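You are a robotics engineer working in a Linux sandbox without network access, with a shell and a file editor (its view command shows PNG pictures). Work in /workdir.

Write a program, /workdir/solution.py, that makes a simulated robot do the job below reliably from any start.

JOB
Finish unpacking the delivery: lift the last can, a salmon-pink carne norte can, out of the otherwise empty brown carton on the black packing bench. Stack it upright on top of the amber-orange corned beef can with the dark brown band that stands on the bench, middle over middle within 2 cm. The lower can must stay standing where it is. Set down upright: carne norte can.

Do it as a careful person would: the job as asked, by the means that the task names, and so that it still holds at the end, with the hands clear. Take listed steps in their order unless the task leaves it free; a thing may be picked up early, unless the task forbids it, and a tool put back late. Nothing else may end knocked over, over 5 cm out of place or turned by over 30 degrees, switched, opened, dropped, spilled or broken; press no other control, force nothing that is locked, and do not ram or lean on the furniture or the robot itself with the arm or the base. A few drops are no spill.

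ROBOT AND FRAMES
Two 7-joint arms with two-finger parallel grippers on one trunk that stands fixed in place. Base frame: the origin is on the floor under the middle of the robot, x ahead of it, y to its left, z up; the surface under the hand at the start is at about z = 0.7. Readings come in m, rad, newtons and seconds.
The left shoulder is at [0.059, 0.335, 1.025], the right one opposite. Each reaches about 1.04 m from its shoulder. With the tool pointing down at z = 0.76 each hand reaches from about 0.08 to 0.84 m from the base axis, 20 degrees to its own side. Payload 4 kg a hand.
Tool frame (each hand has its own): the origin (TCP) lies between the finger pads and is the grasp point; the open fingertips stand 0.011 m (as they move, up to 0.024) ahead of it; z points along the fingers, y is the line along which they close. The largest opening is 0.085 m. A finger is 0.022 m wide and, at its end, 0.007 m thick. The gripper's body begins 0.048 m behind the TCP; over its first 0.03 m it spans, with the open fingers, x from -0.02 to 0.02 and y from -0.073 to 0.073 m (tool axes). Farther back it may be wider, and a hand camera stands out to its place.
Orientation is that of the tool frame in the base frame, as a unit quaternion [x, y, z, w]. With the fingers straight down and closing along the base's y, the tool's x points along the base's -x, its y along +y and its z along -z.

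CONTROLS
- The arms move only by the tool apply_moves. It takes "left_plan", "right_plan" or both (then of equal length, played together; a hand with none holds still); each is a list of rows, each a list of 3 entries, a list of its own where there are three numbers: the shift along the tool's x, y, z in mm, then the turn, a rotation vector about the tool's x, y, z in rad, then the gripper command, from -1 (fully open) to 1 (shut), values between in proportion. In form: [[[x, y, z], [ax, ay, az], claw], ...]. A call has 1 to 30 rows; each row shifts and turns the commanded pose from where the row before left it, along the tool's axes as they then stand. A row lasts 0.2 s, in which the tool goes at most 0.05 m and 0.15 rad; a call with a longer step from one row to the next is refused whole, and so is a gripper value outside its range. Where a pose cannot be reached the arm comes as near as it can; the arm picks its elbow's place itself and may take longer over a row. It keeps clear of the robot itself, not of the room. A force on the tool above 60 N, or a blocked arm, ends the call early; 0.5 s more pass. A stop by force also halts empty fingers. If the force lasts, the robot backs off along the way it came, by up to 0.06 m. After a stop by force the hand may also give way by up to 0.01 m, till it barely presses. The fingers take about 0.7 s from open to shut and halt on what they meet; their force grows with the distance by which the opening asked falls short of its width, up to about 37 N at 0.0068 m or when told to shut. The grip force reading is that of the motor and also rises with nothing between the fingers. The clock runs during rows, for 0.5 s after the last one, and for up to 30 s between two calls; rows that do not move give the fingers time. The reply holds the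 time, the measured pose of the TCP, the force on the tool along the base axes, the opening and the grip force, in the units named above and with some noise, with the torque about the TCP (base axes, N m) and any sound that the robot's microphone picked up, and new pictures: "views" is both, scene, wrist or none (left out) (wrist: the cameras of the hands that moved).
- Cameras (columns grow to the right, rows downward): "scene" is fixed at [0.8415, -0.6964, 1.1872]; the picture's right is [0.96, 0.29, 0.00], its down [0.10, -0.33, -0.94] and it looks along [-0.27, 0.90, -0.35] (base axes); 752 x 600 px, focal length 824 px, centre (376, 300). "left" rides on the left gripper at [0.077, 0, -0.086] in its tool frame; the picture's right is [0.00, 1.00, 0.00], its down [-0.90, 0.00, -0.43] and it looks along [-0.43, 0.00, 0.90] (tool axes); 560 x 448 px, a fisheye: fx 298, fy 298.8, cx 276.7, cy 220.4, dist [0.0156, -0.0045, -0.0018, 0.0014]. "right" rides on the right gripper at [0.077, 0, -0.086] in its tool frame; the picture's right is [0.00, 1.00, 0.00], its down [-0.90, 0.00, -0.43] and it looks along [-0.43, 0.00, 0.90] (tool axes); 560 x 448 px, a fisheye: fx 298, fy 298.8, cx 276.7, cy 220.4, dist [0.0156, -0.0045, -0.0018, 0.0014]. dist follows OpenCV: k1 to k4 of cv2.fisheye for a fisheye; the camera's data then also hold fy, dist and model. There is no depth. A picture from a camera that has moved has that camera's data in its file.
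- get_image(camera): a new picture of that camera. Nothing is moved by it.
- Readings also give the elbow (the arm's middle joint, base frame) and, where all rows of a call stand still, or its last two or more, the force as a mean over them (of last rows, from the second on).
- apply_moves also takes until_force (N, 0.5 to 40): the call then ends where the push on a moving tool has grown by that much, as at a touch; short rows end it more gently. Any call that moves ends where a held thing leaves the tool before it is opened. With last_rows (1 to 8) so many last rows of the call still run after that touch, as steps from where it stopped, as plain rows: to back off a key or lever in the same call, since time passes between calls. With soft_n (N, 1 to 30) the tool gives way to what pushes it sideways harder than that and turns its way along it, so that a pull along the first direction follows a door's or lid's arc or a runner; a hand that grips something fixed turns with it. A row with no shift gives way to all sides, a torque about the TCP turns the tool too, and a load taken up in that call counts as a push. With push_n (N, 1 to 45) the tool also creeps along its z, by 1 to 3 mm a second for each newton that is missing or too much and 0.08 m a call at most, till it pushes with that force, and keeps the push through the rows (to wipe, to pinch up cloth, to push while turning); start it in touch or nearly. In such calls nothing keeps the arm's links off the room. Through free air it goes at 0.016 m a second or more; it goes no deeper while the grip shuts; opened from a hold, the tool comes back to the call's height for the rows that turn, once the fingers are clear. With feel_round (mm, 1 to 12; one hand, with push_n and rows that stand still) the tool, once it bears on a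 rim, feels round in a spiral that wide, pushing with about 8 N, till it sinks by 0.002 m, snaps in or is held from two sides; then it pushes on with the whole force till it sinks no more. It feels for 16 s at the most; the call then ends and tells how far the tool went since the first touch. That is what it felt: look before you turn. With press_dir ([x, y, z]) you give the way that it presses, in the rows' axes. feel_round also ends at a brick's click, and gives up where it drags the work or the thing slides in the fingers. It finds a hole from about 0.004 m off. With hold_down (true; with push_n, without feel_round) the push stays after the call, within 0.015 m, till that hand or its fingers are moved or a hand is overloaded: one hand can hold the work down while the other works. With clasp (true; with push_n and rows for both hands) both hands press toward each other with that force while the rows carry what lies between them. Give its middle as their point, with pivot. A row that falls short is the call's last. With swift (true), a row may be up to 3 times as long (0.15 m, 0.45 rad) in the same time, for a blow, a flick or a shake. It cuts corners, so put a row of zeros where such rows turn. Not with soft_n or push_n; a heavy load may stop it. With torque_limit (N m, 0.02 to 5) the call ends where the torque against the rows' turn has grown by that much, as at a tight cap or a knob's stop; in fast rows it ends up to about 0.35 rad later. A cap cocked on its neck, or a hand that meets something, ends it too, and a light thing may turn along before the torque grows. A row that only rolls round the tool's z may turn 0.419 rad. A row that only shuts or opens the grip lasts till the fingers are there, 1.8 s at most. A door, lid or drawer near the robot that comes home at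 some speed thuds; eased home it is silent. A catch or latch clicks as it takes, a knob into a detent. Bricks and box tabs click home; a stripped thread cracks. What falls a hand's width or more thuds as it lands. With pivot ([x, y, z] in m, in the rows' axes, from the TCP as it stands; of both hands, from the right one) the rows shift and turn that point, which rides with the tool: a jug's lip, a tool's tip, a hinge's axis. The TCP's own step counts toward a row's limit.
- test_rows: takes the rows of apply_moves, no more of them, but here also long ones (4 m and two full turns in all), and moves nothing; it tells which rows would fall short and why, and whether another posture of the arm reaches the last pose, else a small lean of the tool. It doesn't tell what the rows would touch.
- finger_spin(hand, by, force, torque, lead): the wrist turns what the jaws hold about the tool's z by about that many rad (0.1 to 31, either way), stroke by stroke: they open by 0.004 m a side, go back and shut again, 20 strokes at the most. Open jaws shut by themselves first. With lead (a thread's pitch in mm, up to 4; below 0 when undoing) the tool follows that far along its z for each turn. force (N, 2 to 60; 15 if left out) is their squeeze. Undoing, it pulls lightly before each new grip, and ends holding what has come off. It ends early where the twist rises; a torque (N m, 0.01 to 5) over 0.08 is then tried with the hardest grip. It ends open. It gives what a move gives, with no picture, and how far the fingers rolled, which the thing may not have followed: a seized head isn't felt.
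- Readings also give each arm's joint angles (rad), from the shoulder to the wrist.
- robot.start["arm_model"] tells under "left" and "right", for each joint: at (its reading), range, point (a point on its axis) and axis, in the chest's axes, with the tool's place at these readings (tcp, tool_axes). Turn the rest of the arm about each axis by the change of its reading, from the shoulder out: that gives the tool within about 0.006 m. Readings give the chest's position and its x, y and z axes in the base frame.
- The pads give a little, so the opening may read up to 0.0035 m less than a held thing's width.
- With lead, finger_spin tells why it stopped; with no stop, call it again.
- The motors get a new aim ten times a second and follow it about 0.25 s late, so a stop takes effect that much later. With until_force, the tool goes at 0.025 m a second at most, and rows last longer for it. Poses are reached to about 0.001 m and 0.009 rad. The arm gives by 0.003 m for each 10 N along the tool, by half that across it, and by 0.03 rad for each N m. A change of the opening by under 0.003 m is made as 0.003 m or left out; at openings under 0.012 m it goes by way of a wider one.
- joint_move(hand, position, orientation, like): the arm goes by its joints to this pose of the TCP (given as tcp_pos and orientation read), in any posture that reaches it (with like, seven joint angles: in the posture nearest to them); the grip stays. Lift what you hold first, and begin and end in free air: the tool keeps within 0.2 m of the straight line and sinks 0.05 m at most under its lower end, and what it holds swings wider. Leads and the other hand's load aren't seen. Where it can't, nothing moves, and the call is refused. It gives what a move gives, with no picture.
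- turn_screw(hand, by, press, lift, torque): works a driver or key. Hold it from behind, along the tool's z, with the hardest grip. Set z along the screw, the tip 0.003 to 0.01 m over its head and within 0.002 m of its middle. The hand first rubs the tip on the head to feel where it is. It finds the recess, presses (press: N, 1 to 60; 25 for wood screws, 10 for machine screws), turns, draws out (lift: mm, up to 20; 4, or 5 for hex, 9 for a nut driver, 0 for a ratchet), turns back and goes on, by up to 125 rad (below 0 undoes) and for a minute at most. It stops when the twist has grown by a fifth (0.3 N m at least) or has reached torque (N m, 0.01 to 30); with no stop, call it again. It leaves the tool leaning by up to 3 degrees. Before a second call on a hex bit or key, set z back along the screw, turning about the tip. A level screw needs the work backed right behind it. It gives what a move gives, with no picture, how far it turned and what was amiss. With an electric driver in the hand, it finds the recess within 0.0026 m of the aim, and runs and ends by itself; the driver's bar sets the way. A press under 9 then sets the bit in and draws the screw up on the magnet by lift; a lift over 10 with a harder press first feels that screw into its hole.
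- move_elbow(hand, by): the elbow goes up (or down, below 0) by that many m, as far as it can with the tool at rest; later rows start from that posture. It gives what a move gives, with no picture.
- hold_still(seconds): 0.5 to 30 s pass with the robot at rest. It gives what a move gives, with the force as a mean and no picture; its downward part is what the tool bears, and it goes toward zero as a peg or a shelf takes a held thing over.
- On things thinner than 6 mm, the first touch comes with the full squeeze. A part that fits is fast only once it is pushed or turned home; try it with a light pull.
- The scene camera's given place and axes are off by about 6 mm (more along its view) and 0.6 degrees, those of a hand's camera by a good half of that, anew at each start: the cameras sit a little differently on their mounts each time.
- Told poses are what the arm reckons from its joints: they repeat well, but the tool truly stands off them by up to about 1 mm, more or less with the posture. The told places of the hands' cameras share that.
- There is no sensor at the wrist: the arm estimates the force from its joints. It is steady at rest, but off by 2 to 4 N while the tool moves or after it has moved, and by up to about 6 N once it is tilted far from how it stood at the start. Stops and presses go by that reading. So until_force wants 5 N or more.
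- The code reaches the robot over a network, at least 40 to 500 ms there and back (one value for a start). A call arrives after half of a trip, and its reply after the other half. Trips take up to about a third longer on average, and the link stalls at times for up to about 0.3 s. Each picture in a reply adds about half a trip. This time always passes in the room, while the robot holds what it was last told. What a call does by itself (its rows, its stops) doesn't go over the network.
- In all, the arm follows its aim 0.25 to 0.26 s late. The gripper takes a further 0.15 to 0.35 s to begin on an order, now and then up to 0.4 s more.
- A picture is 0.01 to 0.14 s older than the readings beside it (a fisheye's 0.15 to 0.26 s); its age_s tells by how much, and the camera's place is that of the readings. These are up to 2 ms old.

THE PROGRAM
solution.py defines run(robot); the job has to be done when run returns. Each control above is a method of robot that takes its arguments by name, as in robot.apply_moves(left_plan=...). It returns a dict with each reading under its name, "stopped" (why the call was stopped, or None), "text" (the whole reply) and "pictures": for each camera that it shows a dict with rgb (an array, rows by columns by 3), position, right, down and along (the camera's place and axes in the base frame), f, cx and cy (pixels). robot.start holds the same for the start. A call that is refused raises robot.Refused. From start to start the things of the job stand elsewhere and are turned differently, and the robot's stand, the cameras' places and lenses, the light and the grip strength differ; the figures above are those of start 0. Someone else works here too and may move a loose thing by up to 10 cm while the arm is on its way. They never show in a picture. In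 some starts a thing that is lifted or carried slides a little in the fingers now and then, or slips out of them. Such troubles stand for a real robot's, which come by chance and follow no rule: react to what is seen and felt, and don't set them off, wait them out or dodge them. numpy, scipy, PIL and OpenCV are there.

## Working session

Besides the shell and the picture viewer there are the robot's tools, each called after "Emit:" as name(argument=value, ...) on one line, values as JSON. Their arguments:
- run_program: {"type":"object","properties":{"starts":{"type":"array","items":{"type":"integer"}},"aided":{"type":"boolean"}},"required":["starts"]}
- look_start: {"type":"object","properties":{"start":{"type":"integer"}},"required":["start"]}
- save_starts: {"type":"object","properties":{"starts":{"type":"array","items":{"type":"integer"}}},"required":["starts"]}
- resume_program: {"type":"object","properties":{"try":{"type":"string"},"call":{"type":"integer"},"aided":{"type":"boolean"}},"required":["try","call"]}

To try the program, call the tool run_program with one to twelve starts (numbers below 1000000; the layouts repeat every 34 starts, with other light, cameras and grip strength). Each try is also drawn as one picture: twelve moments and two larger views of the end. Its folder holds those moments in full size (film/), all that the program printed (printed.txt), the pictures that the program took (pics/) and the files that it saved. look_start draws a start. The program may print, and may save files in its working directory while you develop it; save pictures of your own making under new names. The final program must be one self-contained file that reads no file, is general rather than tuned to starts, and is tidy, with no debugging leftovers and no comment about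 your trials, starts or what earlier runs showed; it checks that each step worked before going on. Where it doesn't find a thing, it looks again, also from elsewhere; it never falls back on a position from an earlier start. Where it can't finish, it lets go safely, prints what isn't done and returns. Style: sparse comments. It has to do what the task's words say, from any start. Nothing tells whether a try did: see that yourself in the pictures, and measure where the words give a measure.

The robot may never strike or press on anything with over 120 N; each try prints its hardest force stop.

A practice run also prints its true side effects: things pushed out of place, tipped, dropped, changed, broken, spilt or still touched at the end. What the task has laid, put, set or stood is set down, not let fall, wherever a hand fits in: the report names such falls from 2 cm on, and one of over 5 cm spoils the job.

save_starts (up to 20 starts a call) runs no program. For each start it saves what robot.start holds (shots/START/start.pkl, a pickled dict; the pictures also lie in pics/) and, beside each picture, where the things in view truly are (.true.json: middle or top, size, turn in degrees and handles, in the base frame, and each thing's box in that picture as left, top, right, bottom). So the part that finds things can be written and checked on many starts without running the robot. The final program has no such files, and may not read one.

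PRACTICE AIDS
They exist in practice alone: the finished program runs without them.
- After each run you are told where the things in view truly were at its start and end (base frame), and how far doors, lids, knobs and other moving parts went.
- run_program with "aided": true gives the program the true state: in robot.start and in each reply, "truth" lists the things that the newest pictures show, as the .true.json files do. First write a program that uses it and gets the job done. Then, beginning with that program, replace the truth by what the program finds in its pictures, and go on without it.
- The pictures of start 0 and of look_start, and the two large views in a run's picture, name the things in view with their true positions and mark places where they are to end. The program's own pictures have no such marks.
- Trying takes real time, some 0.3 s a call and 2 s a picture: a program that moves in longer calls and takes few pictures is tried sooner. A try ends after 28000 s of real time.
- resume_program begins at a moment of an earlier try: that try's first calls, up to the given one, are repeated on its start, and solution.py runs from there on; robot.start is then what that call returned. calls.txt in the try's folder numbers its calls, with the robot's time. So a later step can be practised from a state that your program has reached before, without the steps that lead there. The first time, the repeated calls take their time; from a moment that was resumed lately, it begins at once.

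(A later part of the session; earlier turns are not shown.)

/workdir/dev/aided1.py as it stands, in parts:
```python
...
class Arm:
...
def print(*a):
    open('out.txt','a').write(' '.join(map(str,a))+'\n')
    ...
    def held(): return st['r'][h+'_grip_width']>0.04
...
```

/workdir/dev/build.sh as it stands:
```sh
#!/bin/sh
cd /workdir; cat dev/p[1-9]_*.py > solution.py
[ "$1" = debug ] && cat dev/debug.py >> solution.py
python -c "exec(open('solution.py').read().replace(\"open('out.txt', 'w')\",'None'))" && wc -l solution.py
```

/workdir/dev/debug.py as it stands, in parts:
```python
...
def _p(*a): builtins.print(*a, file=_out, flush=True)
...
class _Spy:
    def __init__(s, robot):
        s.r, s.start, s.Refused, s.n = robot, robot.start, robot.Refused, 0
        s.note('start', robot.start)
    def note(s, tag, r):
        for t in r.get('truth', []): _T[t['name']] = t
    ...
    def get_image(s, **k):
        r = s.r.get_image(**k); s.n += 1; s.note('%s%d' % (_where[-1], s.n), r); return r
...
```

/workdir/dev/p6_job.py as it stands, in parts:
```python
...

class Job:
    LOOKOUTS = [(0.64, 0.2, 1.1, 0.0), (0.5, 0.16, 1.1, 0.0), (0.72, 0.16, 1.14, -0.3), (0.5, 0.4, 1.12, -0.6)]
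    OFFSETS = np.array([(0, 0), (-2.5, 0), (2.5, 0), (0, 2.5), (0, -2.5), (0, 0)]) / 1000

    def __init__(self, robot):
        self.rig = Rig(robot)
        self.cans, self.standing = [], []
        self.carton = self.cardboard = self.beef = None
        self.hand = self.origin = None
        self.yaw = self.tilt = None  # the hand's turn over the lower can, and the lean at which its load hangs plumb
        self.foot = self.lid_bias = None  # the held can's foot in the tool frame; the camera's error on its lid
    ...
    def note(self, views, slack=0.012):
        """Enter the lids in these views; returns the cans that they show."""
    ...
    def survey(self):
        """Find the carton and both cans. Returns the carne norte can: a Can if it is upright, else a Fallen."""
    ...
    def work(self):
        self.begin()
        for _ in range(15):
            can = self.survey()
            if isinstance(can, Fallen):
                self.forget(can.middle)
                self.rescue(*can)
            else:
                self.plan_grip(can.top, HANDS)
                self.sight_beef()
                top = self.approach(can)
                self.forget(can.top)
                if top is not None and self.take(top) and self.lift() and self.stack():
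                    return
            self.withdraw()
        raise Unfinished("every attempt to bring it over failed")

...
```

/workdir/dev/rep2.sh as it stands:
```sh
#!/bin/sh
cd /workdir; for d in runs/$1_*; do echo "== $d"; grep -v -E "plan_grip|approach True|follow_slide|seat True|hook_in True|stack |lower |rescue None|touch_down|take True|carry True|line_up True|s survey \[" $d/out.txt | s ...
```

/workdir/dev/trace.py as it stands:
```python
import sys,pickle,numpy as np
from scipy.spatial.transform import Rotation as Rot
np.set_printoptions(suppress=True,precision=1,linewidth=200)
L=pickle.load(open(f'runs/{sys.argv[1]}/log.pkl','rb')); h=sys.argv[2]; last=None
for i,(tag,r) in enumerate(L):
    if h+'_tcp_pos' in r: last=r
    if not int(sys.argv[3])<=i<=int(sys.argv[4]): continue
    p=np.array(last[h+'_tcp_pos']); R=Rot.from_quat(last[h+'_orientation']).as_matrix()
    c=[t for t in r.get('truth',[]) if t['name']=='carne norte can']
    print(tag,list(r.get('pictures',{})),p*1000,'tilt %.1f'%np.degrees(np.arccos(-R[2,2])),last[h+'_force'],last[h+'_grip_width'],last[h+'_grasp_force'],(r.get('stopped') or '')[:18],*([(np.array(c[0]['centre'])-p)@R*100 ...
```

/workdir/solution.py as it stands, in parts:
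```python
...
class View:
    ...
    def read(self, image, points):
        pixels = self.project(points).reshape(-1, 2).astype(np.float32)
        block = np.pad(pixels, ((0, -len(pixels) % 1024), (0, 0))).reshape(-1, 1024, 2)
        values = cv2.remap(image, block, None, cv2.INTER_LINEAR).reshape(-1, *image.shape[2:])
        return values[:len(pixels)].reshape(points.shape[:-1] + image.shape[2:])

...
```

```bash
cd /workdir; cp solution.py dev/sol_run025.py; mkdir -p dev/v3; cp dev/p?_*.py dev/v3/; cat dev/p5_rig.py; sh dev/build.sh debug
```

```text
# ---------------------------------------------------------------- the robot

class Rig:
    """Moves the hands and takes pictures."""

    def __init__(self, robot):
        self.robot, self.reading = robot, dict(robot.start)
        self.cameras = {name: Camera() for name in (*HANDS, "scene")}
        self.opening = dict.fromkeys(HANDS, WIDEST)
        chest, axes = np.array(self.reading["chest position"]), np.array(self.reading["chest axes"])
        self.shoulder = {hand: chest + self.reading["arm_model"][hand]["point"][1] @ axes for hand in HANDS}

    def pose(self, hand):
        return tool_pose(self.reading, hand)

    def holds(self, hand):
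        width, force = self.reading[hand + "_grip_width"], self.reading[hand + "_grasp_force"]
        return self.opening[hand] == 0 and width > 0.04 and force > 8

    def stretch(self, hand, place, axes):
        return np.linalg.norm(place - WRIST * axes[..., 2] - self.shoulder[hand], axis=-1)

    def wrist_bend(self, hand, place, axes):
        """The angle between the tool and the forearm, with the elbow up."""
        along, stretch = unit(place - WRIST * axes[..., 2] - self.shoulder[hand]), self.stretch(hand, place, axes)
        dip = np.arccos(np.clip((stretch ** 2 + FOREARM ** 2 - UPPER_ARM ** 2) / (2 * stretch * FOREARM), -1, 1))
        forearm = np.cos(dip)[..., None] * along - np.sin(dip)[..., None] * unit(UP - along[..., 2:] * along)
        return np.arccos(np.clip((forearm * axes[..., 2]).sum(-1), -1, 1))

    def reaches(self, hand, place, axes):
        """Whether the arm can come down to these poses without crossing far to the other arm's side."""
        stretch = self.stretch(hand, place, axes)
        bend = np.array([self.wrist_bend(hand, place + rise * UP, axes) for rise in (0, 0.18)])
        own_side = SIDE[hand] * (place - WRIST * axes[..., 2])[..., 1] > -0.15
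        return (stretch > REACH[0]) & (stretch < REACH[1]) & ((bend > 0.3) & (bend < 1.95)).all(0) & own_side

    def within(self, hand, place, axes):
        """The pose, drawn level toward the shoulder as far as the arm's length demands."""
        arm = place - WRIST * axes[:, 2] - self.shoulder[hand]
        excess = max(0.0, 1 - np.sqrt(REACH[1] ** 2 - arm[2] ** 2) / np.hypot(*arm[:2]))
        return place - excess * arm * [1, 1, 0], axes

    def row(self, hand, shift=(0, 0, 0), spin=(0, 0, 0)):
        return [[1000 * float(v) for v in shift], [float(v) for v in spin], 1 - 2 * self.opening[hand] / WIDEST]

    def rows(self, hand, path, step):
        rows, (place, axes) = [], self.pose(hand)
        for goal, goal_axes in path:
            spin = Rotation.from_matrix(axes.T @ goal_axes).as_rotvec()
            n = int(max(np.linalg.norm(goal - place) / step, np.linalg.norm(spin) / 0.14)) + 1
            rows += [self.row(hand, (goal - place) @ axes @ turn(spin * k / n) / n, spin / n) for k in range(n)]
            place, axes = goal, goal_axes
        return rows

    def go(self, paths, step=0.03, rest=2, **guard):
        """Move each named hand through its poses. False if the motion was stopped or fell short."""
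        plans = {hand: self.rows(hand, path, step) for hand, path in paths.items()}
        count = max(map(len, plans.values())) + rest
        plans = {hand + "_plan": rows + [self.row(hand)] * (count - len(rows)) for hand, rows in plans.items()}
        for first in range(0, count, 30):
            reply = self.robot.apply_moves(**{key: rows[first:first + 30] for key, rows in plans.items()}, **guard)
            self.reading.update(reply)
            if reply["stopped"]:
                return False
        return all(self.is_at(hand, *path[-1]) for hand, path in paths.items() if path)

    def is_at(self, hand, goal, goal_axes):
        place, axes = self.pose(hand)
        return np.linalg.norm(place - goal) < 0.012 and Rotation.from_matrix(axes.T @ goal_axes).magnitude() < 0.1

    def swing(self, hand, place, axes):
        """Go through free air by the joints, into the working posture."""
        self.rise(hand, 1.05)
        orientation = Rotation.from_matrix(axes).as_quat().tolist()
        try:
            reply = self.robot.joint_move(hand=hand, position=place.tolist(), orientation=orientation, like=POSTURE)
            self.reading.update(reply)
        except self.robot.Refused:
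            self.go({hand: [(place, axes)]})

    def settle(self, hand, place, axes, tolerance, **how):
        """Go to the pose and take up what is left of the way. False if it is not reached."""
        for _ in range(3):
            if not self.go({hand: [(place, axes)]}, **how):
                return False
            miss = np.linalg.norm(self.pose(hand)[0] - place)
            if miss < tolerance:
                break
        return miss < tolerance + 0.002

    def grip(self, hand, opening):
        self.opening[hand] = opening
        self.go({hand: []}, rest=6)

    def rise(self, hand, height):
        place, axes = self.pose(hand)
        if place[2] < height - 0.005:
            path = [self.within(hand, np.append(place[:2], z), axes) for z in np.linspace(place[2], height, 4)[1:]]
            return self.go({hand: path}, step=0.016)
        return True

    def view(self, name):
        self.reading.update(self.robot.get_image(camera=name))
        return View(name, self.reading["pictures"][name], self.reading, self.cameras[name])
1224 solution.py
```

Emit:
run_program(starts=[1032], aided=true)

```text
start 1032: the program ran to its end; ended at 148 s after 67 calls; force stops 0; side effects: can top on the floor; picture: runs/026_start1032/film.png
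truly, at the start (base frame, m): carne norte can middle [0.883, -0.042, 0.748], turned -90.0 degrees; corned beef can middle [0.554, -0.036, 0.744], turned 37.0 degrees; tomato sardine can middle [0.56, -0.18, 0.744], turned -90.0 degrees; can carton front flap middle [0.744, -0.05, 0.833], turned to 252.0 degrees (shut 0.0, open 130.0); corn chip bag middle [0.698, 0.345, 0.887], turned 101.0 degrees; can carton right flap middle [0.867, -0.233, 0.838], turned to 232.0 degrees (shut 0.0, open 130.0); corn chip bag middle [0.696, 0.355, 0.846], turned 90.0 degrees; snack carton right flap middle [0.762, 0.206, 0.843], turned to 184.0 degrees (shut 0.0, open 130.0); cheese puff bag middle [0.681, 0.438, 0.877], turned -97.0 degrees; snack carton front flap middle [0.616, 0.443, 0.792], turned to 250.0 degrees (shut 0.0, open 130.0); cracker bag middle [0.713, 0.37, 0.813], turned -76.0 degrees; can carton middle [0.84, -0.055, 0.786], turned -90.0 degrees; can carton left flap middle [0.838, 0.148, 0.904], turned to 118.0 degrees (shut 0.0, open 130.0)
truly, at the end (base frame, m): carne norte can middle [0.845, -0.761, 0.044], turned -48.0 degrees; corned beef can middle [0.554, -0.036, 0.744], turned 37.0 degrees; cheese puff bag middle [0.681, 0.438, 0.877], turned -97.0 degrees; corn chip bag middle [0.698, 0.345, 0.887], turned 101.0 degrees; wafer bag middle [0.684, 0.544, 0.896], turned -101.0 degrees; corn chip bag middle [0.696, 0.355, 0.846], turned 90.0 degrees; snack carton front flap middle [0.616, 0.443, 0.792], turned to 250.0 degrees (shut 0.0, open 130.0); choco bite bag middle [0.703, 0.484, 0.839], turned 169.0 degrees; milk candy bag middle [0.699, 0.552, 0.863], turned -14.0 degrees; cracker bag middle [0.713, 0.37, 0.813], turned -76.0 degrees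; choco bite bag middle [0.824, 0.417, 0.912], turned 128.0 degrees; mackerel can middle [0.515, 0.49, 0.744], turned -71.0 degrees; prawn cracker bag middle [0.716, 0.535, 0.803], turned 104.0 degrees; cheese puff bag middle [0.815, 0.346, 0.846], turned 85.0 degrees; snack carton right flap middle [0.762, 0.206, 0.843], turned to 184.0 degrees (shut 0.0, open 130.0); choco bite bag middle [0.843, 0.305, 0.876], turned -107.0 degrees
truly, parts that move: can carton front flap turns from 0 (shut) to 130 (open) degrees: 252 at the start, 252 to 253.6 on the way, 253.6 at the end; can carton right flap turns from 0 (shut) to 130 (open) degrees: 232 at the start, 232 to 232 on the way, 232 at the end; snack carton right flap turns from 0 (shut) to 130 (open) degrees: 184 at the start, 184 to 184 on the way, 184 at the end; snack carton front flap turns from 0 (shut) to 130 (open) degrees: 250 at the start, 250 to 250 on the way, 250 at the end; can carton left flap turns from 0 (shut) to 130 (open) degrees: 118 at the start, 118 to 118 on the way, 118 at the end; can carton back flap turns from 0 (shut) to 130 (open) degrees: 106 at the start, 106 to 106 on the way, 106 at the end
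Not done: the carne norte can is not stacked, as no carne norte can is in sight.
```

```bash
cd /workdir; cp dev/sol_run025.py solution.py; cut -c1-220 runs/026_start1032/out.txt; python dev/trace.py 026_start1032 right 20 60 | cut -c1-200
```

```text
 10    24s survey [ 0.5  1.6 -0. ] [-0.2  1.4 -0.3] 0.34 [[0.55 -0.03] 'bbbb' [0.52 0.49] 'oo' [0.56 -0.18] 'oo--o' [0.88 -0.04] '-ccc-'] | [883 -42 748] t0 b [554 -36]
 10    24s plan_grip 'right' 30 30 -0.025 [8.8] | [883 -42 748] t0 b [554 -36]
 13    32s sight_beef 15 [-0.1  0.6  0.1] [0.1 0.4 0.1] | [883 -42 748] t0 b [554 -36]
 13    32s plan_grip 'right' 30 30 -0.025 [9.2] | [883 -42 748] t0 b [554 -36]
 15    38s plan_grip 'right' 30 30 -0.025 [9.5] | [883 -42 748] t0 b [554 -36]
 19    50s approach True | [883 -42 748] t0 b [554 -36]
 21    54s take True [-0.2 -0.1 -1. ] [ 0.1 -0.1 -0.3] 0.0529 | [883 -41 749] t0 b [554 -36]
   stop in lift call 22 row 6 (right hand): the held thing left the tool; the comma [([0.8818, -0.0408, 0.8514], [-1.6, -0.8, 0.0])]
 22    56s lift False [-31.2   0.   55. ] | [882 -41 748] t0 b [554 -36]
 30    72s survey [-0.  1. -0.] [-0.1  0.8  0.1] 0.35 [[0.55 -0.04] 'bbbb-bb' [0.52 0.49] 'oo' [0.56 -0.18] 'oo--o-o' [0.88 -0.04] '-ccc-b---' [0.88 -0.04] 'cc-'] | [882 -41 748] t0 b [554 -36]
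 30    72s plan_grip 'right' 30 30 -0.025 [9.7] | [882 -41 748] t0 b [554 -36]
 33    80s sight_beef 15 [-0.1  0.6  0.2] [0.3 0.6 0.2] | [882 -41 748] t0 b [554 -36]
 33    80s plan_grip 'right' 30 30 -0.025 [9.7] | [882 -41 748] t0 b [554 -36]
 35    87s plan_grip 'right' 30 30 -0.025 [9.4] | [882 -41 748] t0 b [554 -36]
 39    99s approach True | [882 -41 748] t0 b [554 -36]
 41   102s take True [-0.  -0.9  0. ] [-0.  -0.1  0.1] 0.0532 | [882 -39 748] t0 b [554 -36]
 43   106s follow_slide [-31.8   0.   55.1] | [851 -49 971] t1 b [554 -36]
 44   109s lift True [-31.8   0.   55.1] | [720 -48 970] t0 b [554 -36]
 44   109s plan_carry [[721.0 -47.0 990.0] [704.0 -46.0 990.0] [554.0 -35.0 907.0]] | [720 -48 970] t0 b [554 -36]
   stop in carry call 45 row 8 (right hand): the held thing left the tool; the comma [([0.5968, -0.039, 0.9297], [0.9, -1.2, 0.3])]
 45   111s carry False [0.3 0.6 0.2] | [ 750 -327  613] t56 b [554 -36]
 49   117s stacked_lid False | [ 845 -761   44] t0 b [554 -36]
 49   117s stack False | [ 845 -761   44] t0 b [554 -36]
take20 ['right'] [882.3 -41.  767.3] tilt 30.0 [0.6, 0.2, 1.5] 0.0751 0.0  [-9.6  1.2 16.8] 0
move21 [] [882.5 -41.3 767.7] tilt 30.1 [0.5, 0.6, 1.5] 0.0529 32.3  [-8.9  0.1 16.5] 0
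move22 [] [881.8 -40.8 851.4] tilt 30.2 [-1.6, -0.8, 0.0] 0.0 11.5 stopped in row 6 ( [-51.9   0.6  89.4] 0
move23 [] [ 843.2  -53.2 1021.1] tilt 30.2 [-0.3, -1.0, 0.7] 0.0 26.1  [-102.9    9.8  256. ] 0
move24 [] [ 843.5  -53.  1020.2] tilt 30.2 [0.5, -1.1, 0.6] 0.0 27.0  [-102.8    9.8  255.1] 0
move25 [] [ 843.5  -52.9 1020.3] tilt 30.2 [0.3, -1.0, 0.7] 0.0852 0.0  [-102.8    9.9  255.1] 0
move26 [] [ 832.1  -56.4 1049.8] tilt 30.2 [-0.9, -1.0, 0.5] 0.0852 0.1  [-107.6   12.6  286.5] 0
move27 [] [ 639.6 -199.7 1100.3] tilt 28.0 [0.2, 0.1, 1.1] 0.0852 0.1  [  48.9 -159.2  424.6] 0
survey28 ['left'] [ 639.6 -199.7 1100.3] tilt 28.0 [0.2, 0.1, 1.1] 0.0852 0.1  [  48.9 -159.2  424.6] 0
survey29 ['right'] [ 639.6 -199.7 1100.3] tilt 28.0 [0.2, 0.1, 1.1] 0.0852 0.1  [  48.9 -159.2  424.6] 0
survey30 ['scene'] [ 639.6 -199.7 1100.3] tilt 28.0 [0.2, 0.1, 1.1] 0.0852 0.1  [  48.9 -159.2  424.6] 0
move31 [] [483.2 -54.2 968. ] tilt 30.3 [-0.6, -1.5, 0.5] 0.0852 0.1  [224.5  91.  385.9] 0
sight_beef32 ['right'] [483.2 -54.2 968. ] tilt 30.3 [-0.6, -1.5, 0.5] 0.0852 0.1  [224.5  91.  385.9] 0
sight_beef33 ['left'] [483.2 -54.2 968. ] tilt 30.3 [-0.6, -1.5, 0.5] 0.0852 0.1  [224.5  91.  385.9] 0
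move34 [] [857.4 -49.3 975.5] tilt 30.2 [-0.7, -1.7, 0.1] 0.0751 0.0  [-92.3   6.2 209.5] 0
approach35 ['right'] [857.4 -49.3 975.5] tilt 30.2 [-0.7, -1.7, 0.1] 0.0751 0.0  [-92.3   6.2 209.5] 0
move36 [] [881.7 -40.6 826.9] tilt 29.5 [0.2, -1.4, 0.9] 0.0751 0.0  [-38.8   0.3  68.7] 0
approach37 ['right'] [881.7 -40.6 826.9] tilt 29.5 [0.2, -1.4, 0.9] 0.0751 0.0  [-38.8   0.3  68.7] 0
move38 [] [881.4 -40.2 767.2] tilt 30.1 [0.7, -1.1, -0.2] 0.0751 0.1  [-9.5  1.1 16.7] 0
approach39 ['right'] [881.4 -40.2 767.2] tilt 30.1 [0.7, -1.1, -0.2] 0.0751 0.1  [-9.5  1.1 16.7] 0
take40 ['right'] [881.4 -40.2 767.2] tilt 30.1 [0.7, -1.1, -0.2] 0.0751 0.1  [-9.5  1.1 16.7] 0
move41 [] [881.4 -39.2 767.2] tilt 30.1 [0.4, -0.8, -0.4] 0.0532 32.9  [-9.1  0.2 16.9] 0
move42 [] [851.4 -48.3 991.1] tilt 30.1 [-0.1, -1.1, -0.9] 0.0529 32.4  [-10.7   0.5  17. ] 1
lift43 ['right'] [851.4 -48.3 991.1] tilt 30.1 [-0.1, -1.1, -0.9] 0.0529 32.4  [-10.7   0.5  17. ] 1
move44 [] [721.2 -47.1 989.9] tilt 29.9 [-0.1, -1.3, -1.9] 0.0529 31.2  [-11.2   0.2  16.5] 0
move45 [] [596.8 -39.  929.7] tilt 30.1 [0.9, -1.2, 0.3] 0.0 15.7 stopped in row 8 ( [-112.4  323.1  299.5] 56
move46 [] [596.9 -38.9 929.6] tilt 30.1 [0.6, -1.1, 0.3] 0.0748 0.0  [-439.2  767.1  765.5] 0
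move47 [] [ 596.3  -39.  1019.8] tilt 30.1 [-1.3, -0.6, -0.2] 0.0748 0.1  [-483.9  767.5  843.8] 0
stacked_lid48 ['right'] [ 596.3  -39.  1019.8] tilt 30.1 [-1.3, -0.6, -0.2] 0.0748 0.1  [-483.9  767.5  843.8] 0
stacked_lid49 ['left'] [ 596.3  -39.  1019.8] tilt 30.1 [-1.3, -0.6, -0.2] 0.0748 0.1  [-483.9  767.5  843.8] 0
move50 [] [ 596.3  -39.1 1019.6] tilt 30.1 [-1.2, -1.2, 0.2] 0.0748 0.1  [-483.8  767.4  843.7] 0
move51 [] [ 596.4  -38.9 1050.4] tilt 30.1 [-0.9, -1.8, 0.1] 0.0748 0.0  [-499.4  767.7  870.2] 0
move52 [] [ 640.3 -200.7 1100.6] tilt 27.8 [0.1, -1.5, 0.6] 0.0748 0.0  [-309.8  562.6 1029.5] 0
survey53 ['left'] [ 640.3 -200.7 1100.6] tilt 27.8 [0.1, -1.5, 0.6] 0.0748 0.0  [-309.8  562.6 1029.5] 0
survey54 ['right'] [ 640.3 -200.7 1100.6] tilt 27.8 [0.1, -1.5, 0.6] 0.0748 0.0  [-309.8  562.6 1029.5] 0
survey55 ['scene'] [ 640.3 -200.7 1100.6] tilt 27.8 [0.1, -1.5, 0.6] 0.0748 0.0  [-309.8  562.6 1029.5] 0
move56 [] [ 499.6 -159.9 1098.7] tilt 28.2 [-0.4, -0.8, 0.8] 0.0748 0.1  [-194.7  601.1 1092.6] 0
survey57 ['left'] [ 499.6 -159.9 1098.7] tilt 28.2 [-0.4, -0.8, 0.8] 0.0748 0.1  [-194.7  601.1 1092.6] 0
survey58 ['right'] [ 499.6 -159.9 1098.7] tilt 28.2 [-0.4, -0.8, 0.8] 0.0748 0.1  [-194.7  601.1 1092.6] 0
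survey59 ['scene'] [ 499.6 -159.9 1098.7] tilt 28.2 [-0.4, -0.8, 0.8] 0.0748 0.1  [-194.7  601.1 1092.6] 0
move60 [] [ 720.  -159.1 1139.9] tilt 28.2 [-0.8, -0.8, -0.5] 0.0748 0.0  [-568.6  609.6  940.2] 0
```

View /workdir/runs/026_start1032/film.png

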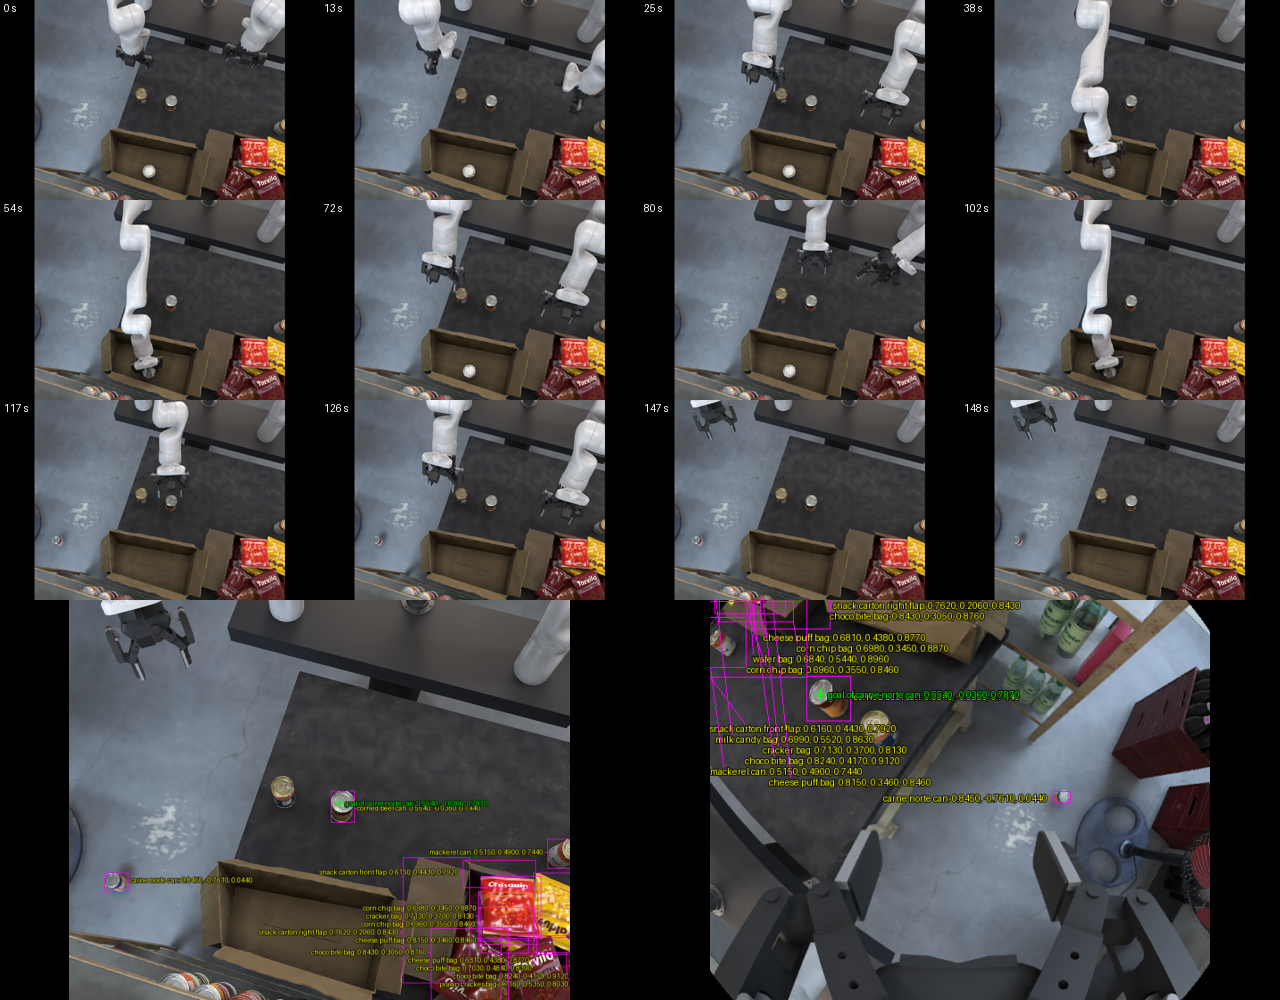

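```bash
cd /workdir; grep -c "held thing left" runs/*/out.txt | grep -v ":0"; ls runs | wc -l; cat dev/exp_slip.py; cat > dev/t25.py <<'E'
import glob,pickle,numpy as np,sys
from scipy.spatial.transform import Rotation as Rot
np.set_printoptions(suppress=True,precision=1,linewidth=200)
for f in sorted(glob.glob('runs/*/log.pkl')):
    try: L=pickle.load(open(f,'rb'))
    except Exception as e: continue
    last=None; held={}
    ev=[]
    for item in L:
        if not isinstance(item,tuple) or len(item)!=2: break
        tag,r=item
        if 'left_tcp_pos' in r: last=r
        if last is None: continue
        c=[t for t in r.get('truth',[]) if t['name']=='carne norte can']
        for h in ('left','right'):
            p=np.array(last[h+'_tcp_pos']); R=Rot.from_quat(last[h+'_orientation']).as_matrix()
            w,g=last[h+'_grip_width'],last[h+'_grasp_force']
            if w>0.04 and g>15 and w<0.06:
                if c and 'centre' in c[0]:
                    rel=(np.array(c[0]['centre'])-p)@R*1000
                    if h not in held: held[h]=[rel,last['clock'],rel,g]
                    elif np.linalg.norm(rel-held[h][2])>3.5:
                        ev.append('  slide %s t+%.1f by %.0f now %s tilt %s'%(tag,last['clock']-held[h][1],np.linalg.norm(rel-held[h][2]),rel,c[0]['tilt']))
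                    held[h][2]=rel
            elif h in held:
                if w<0.04: ev.append('  OUT %s t+%.1f from %s F%.0f'%(tag,last['clock']-held[h][1],held[h][2],held[h][3]))
                del held[h]
    if any('OUT' in e for e in ev) or len(sys.argv)>1 and ev: print(f); print('\n'.join(ev))
E
python dev/t25.py
```

```text
runs/005_start10/out.txt:1
runs/005_start27/out.txt:1
runs/007_start1/out.txt:1
runs/011_start1/out.txt:2
runs/011_start18/out.txt:1
runs/013_start18/out.txt:1
runs/013_start20/out.txt:6
runs/017_start3/out.txt:4
runs/017_start5/out.txt:1
runs/021_start10/out.txt:9
runs/021_start29/out.txt:2
runs/022_start1/out.txt:1
runs/023_start4/out.txt:1
runs/024_start14/out.txt:1
runs/026_start1032/out.txt:2
118

# ---- dev only: lets the can go once during the carry, to practise the recovery
_drops = [1]
_carry = Job.carry
def _carry2(self):
    if not _drops[0]: return _carry(self)
    _drops[0] -= 1
    rig, hand = self.rig, self.hand
    rng = np.random.default_rng(int(rig.reading['clock'] * 1000) + int(1e4 * self.beef.top[0]))
    rows = rig.rows(hand, self.plan_carry(), 0.025)
    k = int(rng.integers(0, max(1, len(rows) - 5)))
    rig.opening[hand] = OPENING
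    for r in rows[k:]: r[2] = rig.row(hand)[2]
    rig.reading.update(rig.robot.apply_moves(**{hand + '_plan': rows[:k + 3]}))
    rig.go({hand: []}, rest=10)
    _p('   DROPPED at row', k, 'of', len(rows), _state())
    return False
Job.carry = _carry2
runs/005_start10/log.pkl
  OUT lift2 t+3.9 from [-10.5   1.   16.1] F23
runs/005_start27/log.pkl
  OUT lift1 t+2.6 from [-10.3  -0.9  16.2] F25
runs/007_start1/log.pkl
  OUT move17 t+2.1 from [-24.8   0.6  25.6] F42
runs/011_start1/log.pkl
  OUT move17 t+7.6 from [-26.2   0.1  25. ] F42
  slide move31 t+4.2 by 33 now [-19.    0.2  45.9] tilt 180
  OUT move32 t+7.1 from [-19.    0.2  45.9] F42
runs/011_start18/log.pkl
  slide move16 t+4.0 by 4 now [-10.4   1.   20.3] tilt 4
  OUT move17 t+7.2 from [-10.4   1.   20.3] F28
runs/013_start18/log.pkl
  OUT move20 t+2.7 from [-10.    0.7  17.1] F28
runs/013_start20/log.pkl
  slide move20 t+8.1 by 6 now [-15.3   0.1  22.1] tilt 31
  OUT move42 t+3.0 from [11.1 -0.4 12.8] F38
  OUT move83 t+1.9 from [11.3  0.2  9.7] F38
  slide move129 t+4.1 by 34 now [-22.8  -0.1  48.3] tilt 0
  OUT move145 t+3.4 from [-10.2  -0.3  13.1] F39
  OUT move194 t+2.0 from [ 8.2 -0.3 12.9] F39
runs/017_start3/log.pkl
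  OUT move19 t+3.1 from [-9.6  0.3 16.7] F22
  OUT move36 t+3.9 from [-9.9  0.8 16. ] F22
  OUT move53 t+2.2 from [-9.1  0.8 16.1] F23
  OUT move70 t+2.6 from [-9.1  0.7 17.3] F23
runs/017_start5/log.pkl
  slide move72 t+4.1 by 42 now [-24.2   0.4  55.7] tilt 1
  slide move73 t+6.9 by 5 now [-26.2   0.7  59.7] tilt 2
  slide move92 t+37.5 by 4 now [-27.9   1.9  56.4] tilt 4
  OUT move105 t+58.5 from [-27.5   1.5  56.3] F27
runs/021_start10/log.pkl
  slide move29 t+4.0 by 4 now [-10.9   0.4  19.7] tilt 0
  OUT move32 t+10.4 from [-11.6   0.4  19.4] F22
  OUT move47 t+3.7 from [1.1 0.6 3.8] F22
  OUT move67 t+9.2 from [-11.7   0.2  13.5] F23
  OUT move84 t+2.4 from [-2.9 -0.2 18.1] F23
  OUT move117 t+2.3 from [-9.9 -0.6 12.9] F23
  OUT move155 t+2.1 from [-2.2 -0.2 18.2] F23
  OUT move172 t+3.4 from [-2.9  1.  18.6] F23
  slide move209 t+5.4 by 17 now [38.5  1.6  7.2] tilt 120
runs/021_start29/log.pkl
  slide move20 t+7.0 by 4 now [-12.7   0.2  18.4] tilt 1
  OUT move21 t+8.9 from [-12.7   0.2  18.4] F34
  slide move39 t+4.1 by 7 now [ 1.7  0.6 24.3] tilt 91
  OUT move40 t+6.7 from [ 1.7  0.6 24.3] F33
runs/022_start1/log.pkl
  OUT move21 t+2.6 from [-24.5   0.3  25.3] F42
runs/023_start4/log.pkl
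  OUT move23 t+2.3 from [-8.2 -0.3 17.8] F28
runs/024_start14/log.pkl
  slide move43 t+2.6 by 6 now [ 7.6  0.4 11.2] tilt 90
  OUT move46 t+15.0 from [ 8.1 -0.2 10.2] F41
  slide move80 t+12.4 by 24 now [29.3 -0.3 22.9] tilt 0
runs/026_start1032/log.pkl
  OUT move22 t+2.1 from [-8.9  0.1 16.5] F32
  OUT move45 t+9.1 from [-11.2   0.2  16.5] F33
```

```bash
cd /workdir; cat > dev/t26.py <<'E'
import glob,cv2,numpy as np,sys
fs=sorted(glob.glob('runs/025_start1032/pics/*_left.png'))
keep=['079','099','117','137','153','169','188','209','233','249','264','282']
ims=[]
for k in keep:
    im=cv2.imread(f'runs/025_start1032/pics/{int(k)+1:03d}_right.png')[0:330,0:420]
    cv2.putText(im,k,(5,20),0,0.7,(0,255,255),2); ims.append(cv2.resize(im,(336,264)))
cv2.imwrite('dev/m0.png',np.vstack([np.hstack(ims[i:i+4]) for i in range(0,12,4)]))
E
python dev/t26.py; cut -c1-200 runs/025_start1032/pics/080_right.json | head -30
```

```text
{"position": [0.6672, -0.1991, 1.2114], "right": [0.0044, -1.0, 0.0009], "down": [-0.9988, -0.0044, -0.0484], "along": [0.0484, -0.0007, -0.9988], "f": 298.0, "cx": 276.7, "cy": 220.4, "fy": 298.8, "d
```

View /workdir/dev/m0.png

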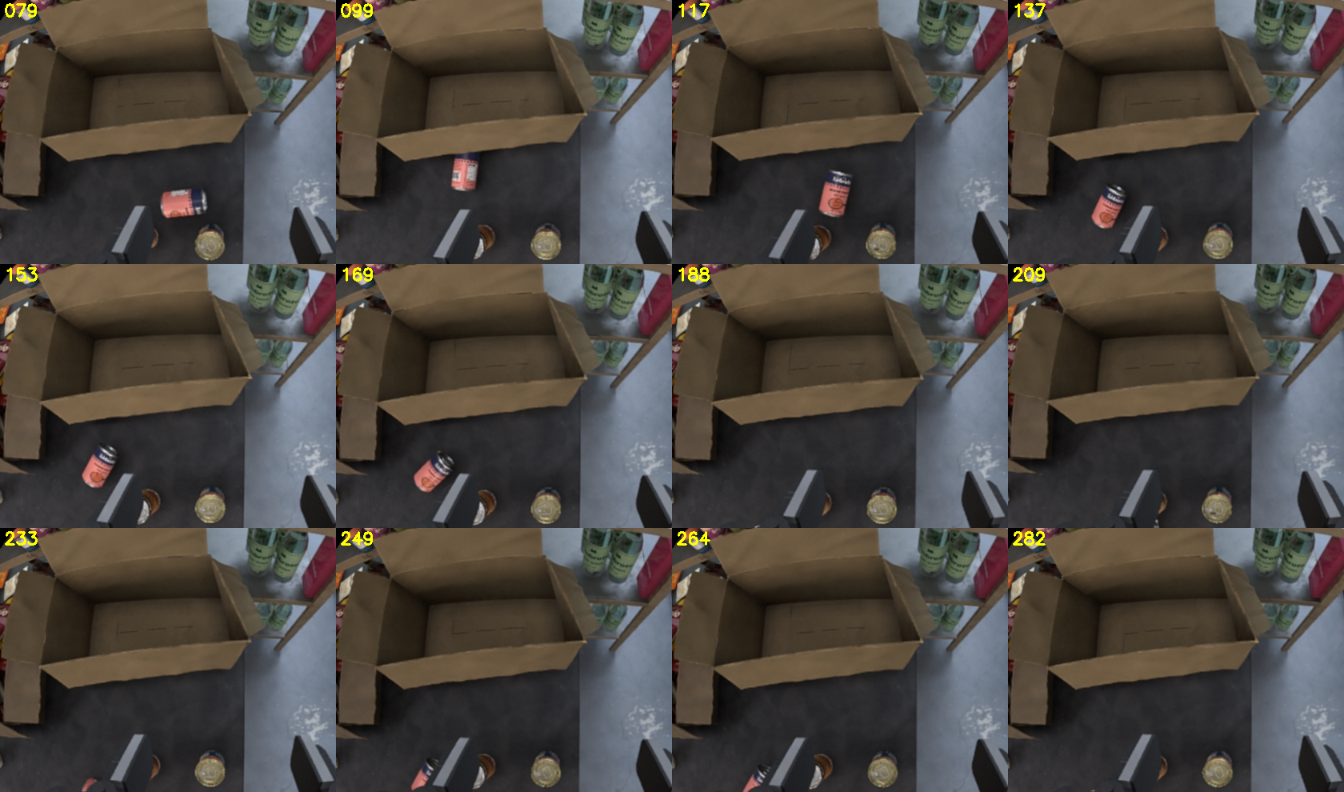

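```bash
cd /workdir; cat dev/build.sh; python - <<'E'
import re
s=open('dev/p6_job.py').read()
s=s.replace("for _ in range(15):\n            can = self.survey()","for _ in range(self.ATTEMPTS):\n            can = self.survey()")
s=s.replace("class Job:\n","class Job:\n    ATTEMPTS = 40\n")
open('dev/p6_job.py','w').write(s)
d=open('dev/debug.py').read()
if 'resumed' not in d:
    d=d.replace("        s.note('start', robot.start)\n","""        s.start = dict(robot.start); _p('start keys', list(s.start), list(s.start.get('pictures', {})))  # resumed
        if len(s.start.get('pictures', {})) < 3:
            s.start['pictures'] = {n: robot.get_image(camera=n)['pictures'][n] for n in ('left', 'right', 'scene')}
        s.note('start', s.start)
""")
    open('dev/debug.py','w').write(d)
E
sh dev/build.sh debug; grep -n ATTEMPTS solution.py
```

```text
#!/bin/sh
cd /workdir; cat dev/p[1-9]_*.py > solution.py
[ "$1" = debug ] && cat dev/debug.py >> solution.py
python -c "exec(open('solution.py').read().replace(\"open('out.txt', 'w')\",'None'))" && wc -l solution.py
1228 solution.py
626:    ATTEMPTS = 40
1122:        for _ in range(self.ATTEMPTS):
```

Emit:
resume_program(try="025_start1032", call=58, aided=true)

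```text
start 1032: the program ran to its end; ended at 624 s after 172 calls; force stops 0; side effects: none; picture: runs/027_start1032/film.png
truly, at the start (base frame, m): carne norte can middle [0.883, -0.042, 0.748], turned -90.0 degrees; corned beef can middle [0.554, -0.036, 0.744], turned 37.0 degrees; tomato sardine can middle [0.56, -0.18, 0.744], turned -90.0 degrees; can carton front flap middle [0.744, -0.05, 0.833], turned to 252.0 degrees (shut 0.0, open 130.0); corn chip bag middle [0.698, 0.345, 0.887], turned 101.0 degrees; can carton right flap middle [0.867, -0.233, 0.838], turned to 232.0 degrees (shut 0.0, open 130.0); corn chip bag middle [0.696, 0.355, 0.846], turned 90.0 degrees; snack carton right flap middle [0.762, 0.206, 0.843], turned to 184.0 degrees (shut 0.0, open 130.0); cheese puff bag middle [0.681, 0.438, 0.877], turned -97.0 degrees; snack carton front flap middle [0.616, 0.443, 0.792], turned to 250.0 degrees (shut 0.0, open 130.0); cracker bag middle [0.713, 0.37, 0.813], turned -76.0 degrees; can carton middle [0.84, -0.055, 0.786], turned -90.0 degrees; can carton left flap middle [0.838, 0.148, 0.904], turned to 118.0 degrees (shut 0.0, open 130.0)
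truly, at the end (base frame, m): carne norte can middle [0.552, -0.035, 0.828], turned -13.0 degrees; corned beef can middle [0.553, -0.036, 0.744], turned 37.0 degrees; can carton front flap middle [0.746, -0.048, 0.833], turned to 252.0 degrees (shut 0.0, open 130.0); tomato sardine can middle [0.56, -0.18, 0.744], turned -90.0 degrees; can carton left flap middle [0.842, 0.149, 0.904], turned to 118.0 degrees (shut 0.0, open 130.0); snack carton right flap middle [0.762, 0.206, 0.843], turned to 184.0 degrees (shut 0.0, open 130.0); can carton middle [0.843, -0.055, 0.786], turned -91.0 degrees; can carton back flap middle [0.947, -0.022, 0.916], turned to 106.0 degrees (shut 0.0, open 130.0); can carton right flap middle [0.867, -0.233, 0.838], turned to 232.0 degrees (shut 0.0, open 130.0); corn chip bag middle [0.698, 0.345, 0.887], turned 101.0 degrees
truly, parts that move: can carton front flap turns from 0 (shut) to 130 (open) degrees: 252 at the start, 252 to 252 on the way, 252 at the end; can carton right flap turns from 0 (shut) to 130 (open) degrees: 232 at the start, 232 to 232 on the way, 232 at the end; snack carton right flap turns from 0 (shut) to 130 (open) degrees: 184 at the start, 184 to 184 on the way, 184 at the end; snack carton front flap turns from 0 (shut) to 130 (open) degrees: 250 at the start, 250 to 250 on the way, 250 at the end; can carton left flap turns from 0 (shut) to 130 (open) degrees: 118 at the start, 118 to 118 on the way, 118 at the end; can carton back flap turns from 0 (shut) to 130 (open) degrees: 106 at the start, 106 to 106 on the way, 106 at the end
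Done: the carne norte can stands on the corned beef can.
```

```bash
cd /workdir; sh dev/rep2.sh 027 150
```

```text
== runs/027_start1032
start keys ['stopped', 'text', 'clock', 'left_tcp_pos', 'left_orientation', 'left_force', 'left_ft_torque', 'left_grip_width', 'left_grasp_force', 'le
 13 173s survey 'FALLEN' [ 0. 0. -0.7] [ 0.1 -1. 0. ] [ 0.6 2.5 -0.1] 0.35 | [ 634 -125 727] t90
 13 173s plan_rescue 'right' [ 638.6 -157.7 729.3] -61 -46 | [ 634 -125 727] t90
 18 199s plan_rest 'right' [618.2 70.9 774.9] -20 44 | [ 621 -123 726] t90
 18 199s plan_flight 0.86 | [ 621 -123 726] t90
 stop in rescue call 20 row 16 (right hand): the held thing left the tool; the comm [([0.618, 0.0705, 0.8601], [-0.8, 0.3, 1.2])]
 joint_move refused it found no way there; nothing moved
 28 222s survey 'FALLEN' [ 3. 3. -0.7] [ 1. -0.1 0. ] [ 0.6 2.5 -0.1] 0.31 | [689 -28 727] t90
 28 222s plan_rescue 'right' [659.2 -21.6 729.3] -6 18 | [689 -28 727] t90
 34 249s plan_rest 'right' [576.6 92.7 729.3] -30 18 | [665 -25 731] t90
 34 249s plan_flight 0.785 | [665 -25 731] t90
 stop in rescue call 35 row 8 (right hand): the held thing left the tool; the comma [([0.6328, -0.0199, 0.7848], [0.2, -1.4, -0.5])]
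 43 267s survey 'FALLEN' [ 2. 3. -0.7] [ 1. -0.1 0. ] [ 0.6 2.5 -0.1] 0.33 | [662 -73 727] t90
 43 267s plan_rescue 'right' [653.1 -68.9 729.3] -6 14 | [662 -73 727] t90
 48 292s plan_rest 'right' [616.3 62.8 729.3] -40 14 | [662 -70 727] t90
 48 292s plan_flight 0.81 | [662 -70 727] t90
 60 321s survey 'FALLEN' [ 2. 2. -0.7] [ 0.8 -0.6 0. ] [ 0.6 2.4 -0.1] 0.33 | [623 52 727] t90
 60 321s plan_rescue 'right' [599.4 74.8 732.9] -39 -22 | [623 52 727] t90
 65 345s plan_rest 'right' [491. 109.9 732.8] -100 -22 | [624 53 726] t90
 65 345s plan_flight 0.785 | [624 53 726] t90
 stop in rescue call 66 row 8 (right hand): the held thing left the tool; the comma [([0.5987, 0.0733, 0.7845], [0.0, -2.0, -1.4])]
 74 365s survey 'FALLEN' [3. 2. 0.3] [ 0.8 -0.5 0. ] [ 0.6 2.4 -0.1] 0.33 | [583 8 726] t90
 74 365s plan_rescue 'right' [614. -7.5 736.5] -22 -17 | [583 8 726] t90
 79 390s plan_rest 'right' [474.8 77.9 777.1] -10 68 | [586 19 727] t90
 79 390s plan_flight 0.91 | [586 19 727] t90
 stop in rescue call 80 row 6 (right hand): the held thing left the tool; the comma [([0.617, 0.0008, 0.8229], [1.0, -1.3, -1.0])]
 88 409s survey 'FALLEN' [ 2. 2. -0.7] [ 0.9 -0.4 0. ] [ 0.5 2.4 -0.1] 0.34 | [602 61 727] t90
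 88 409s plan_rescue 'left' [574.3 77.5 729.3] -26 -22 | [602 61 727] t90
 93 434s plan_rest 'left' [460. 58.2 729.3] 40 -22 | [603 62 726] t90
 93 434s plan_flight 0.785 | [603 62 726] t90
105 462s survey 'FALLEN' [2. 3. 0.3] [0.8 0.6 0. ] [ 0.4 2.2 -0.2] 0.34 | [487 79 726] t90
105 462s plan_rescue 'left' [497.5 88.9 729.3] 39 -34 | [487 79 726] t90
110 486s plan_rest 'left' [483. 75.5 755. ] 40 56 | [486 79 726] t90
110 486s plan_flight 0.81 | [486 79 726] t90
 stop in rescue call 111 row 8 (left hand): the held thing left the tool; the comman [([0.4976, 0.0886, 0.8099], [0.5, 0.3, -1.0])]
119 506s survey 'FALLEN' [ 2. 3. -0.7] [0.8 0.6 0. ] [ 0.4 2.2 -0.1] 0.34 | [512 92 727] t90
119 506s plan_rescue 'left' [522.5 101.9 729.3] 39 -22 | [512 92 727] t90
124 530s plan_rest 'left' [483. 75.5 755. ] 40 68 | [511 92 727] t90
124 530s plan_flight 0.81 | [511 92 727] t90
139 570s sight_beef -20 [-0.1 0.3 -0.5] [-0.1 0.2 -0.5] | [486 77 744] t0
149 593s lift True [-11.4 -0. 62. ] | [486 77 886] t0
149 593s plan_carry [[487.0 77.0 905.0] [493.0 66.0 905.0] [554.0 -36.0 905.0]] | [486 77 886] t0
167 621s stacked_lid [-0.8 1.3 84. ] | [552 -35 828] t0
```

```bash
cd /workdir; sh dev/build.sh; diff solution.py dev/sol_run025.py; md5sum solution.py; grep -n -E "open\(|pickle|truth|debug" solution.py
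```

```text
1152 solution.py
626d625
<     ATTEMPTS = 40
1122c1121
<         for _ in range(self.ATTEMPTS):
---
>         for _ in range(15):
6bfd833eb727e6b5aead8d2d514ba95b  solution.py
```

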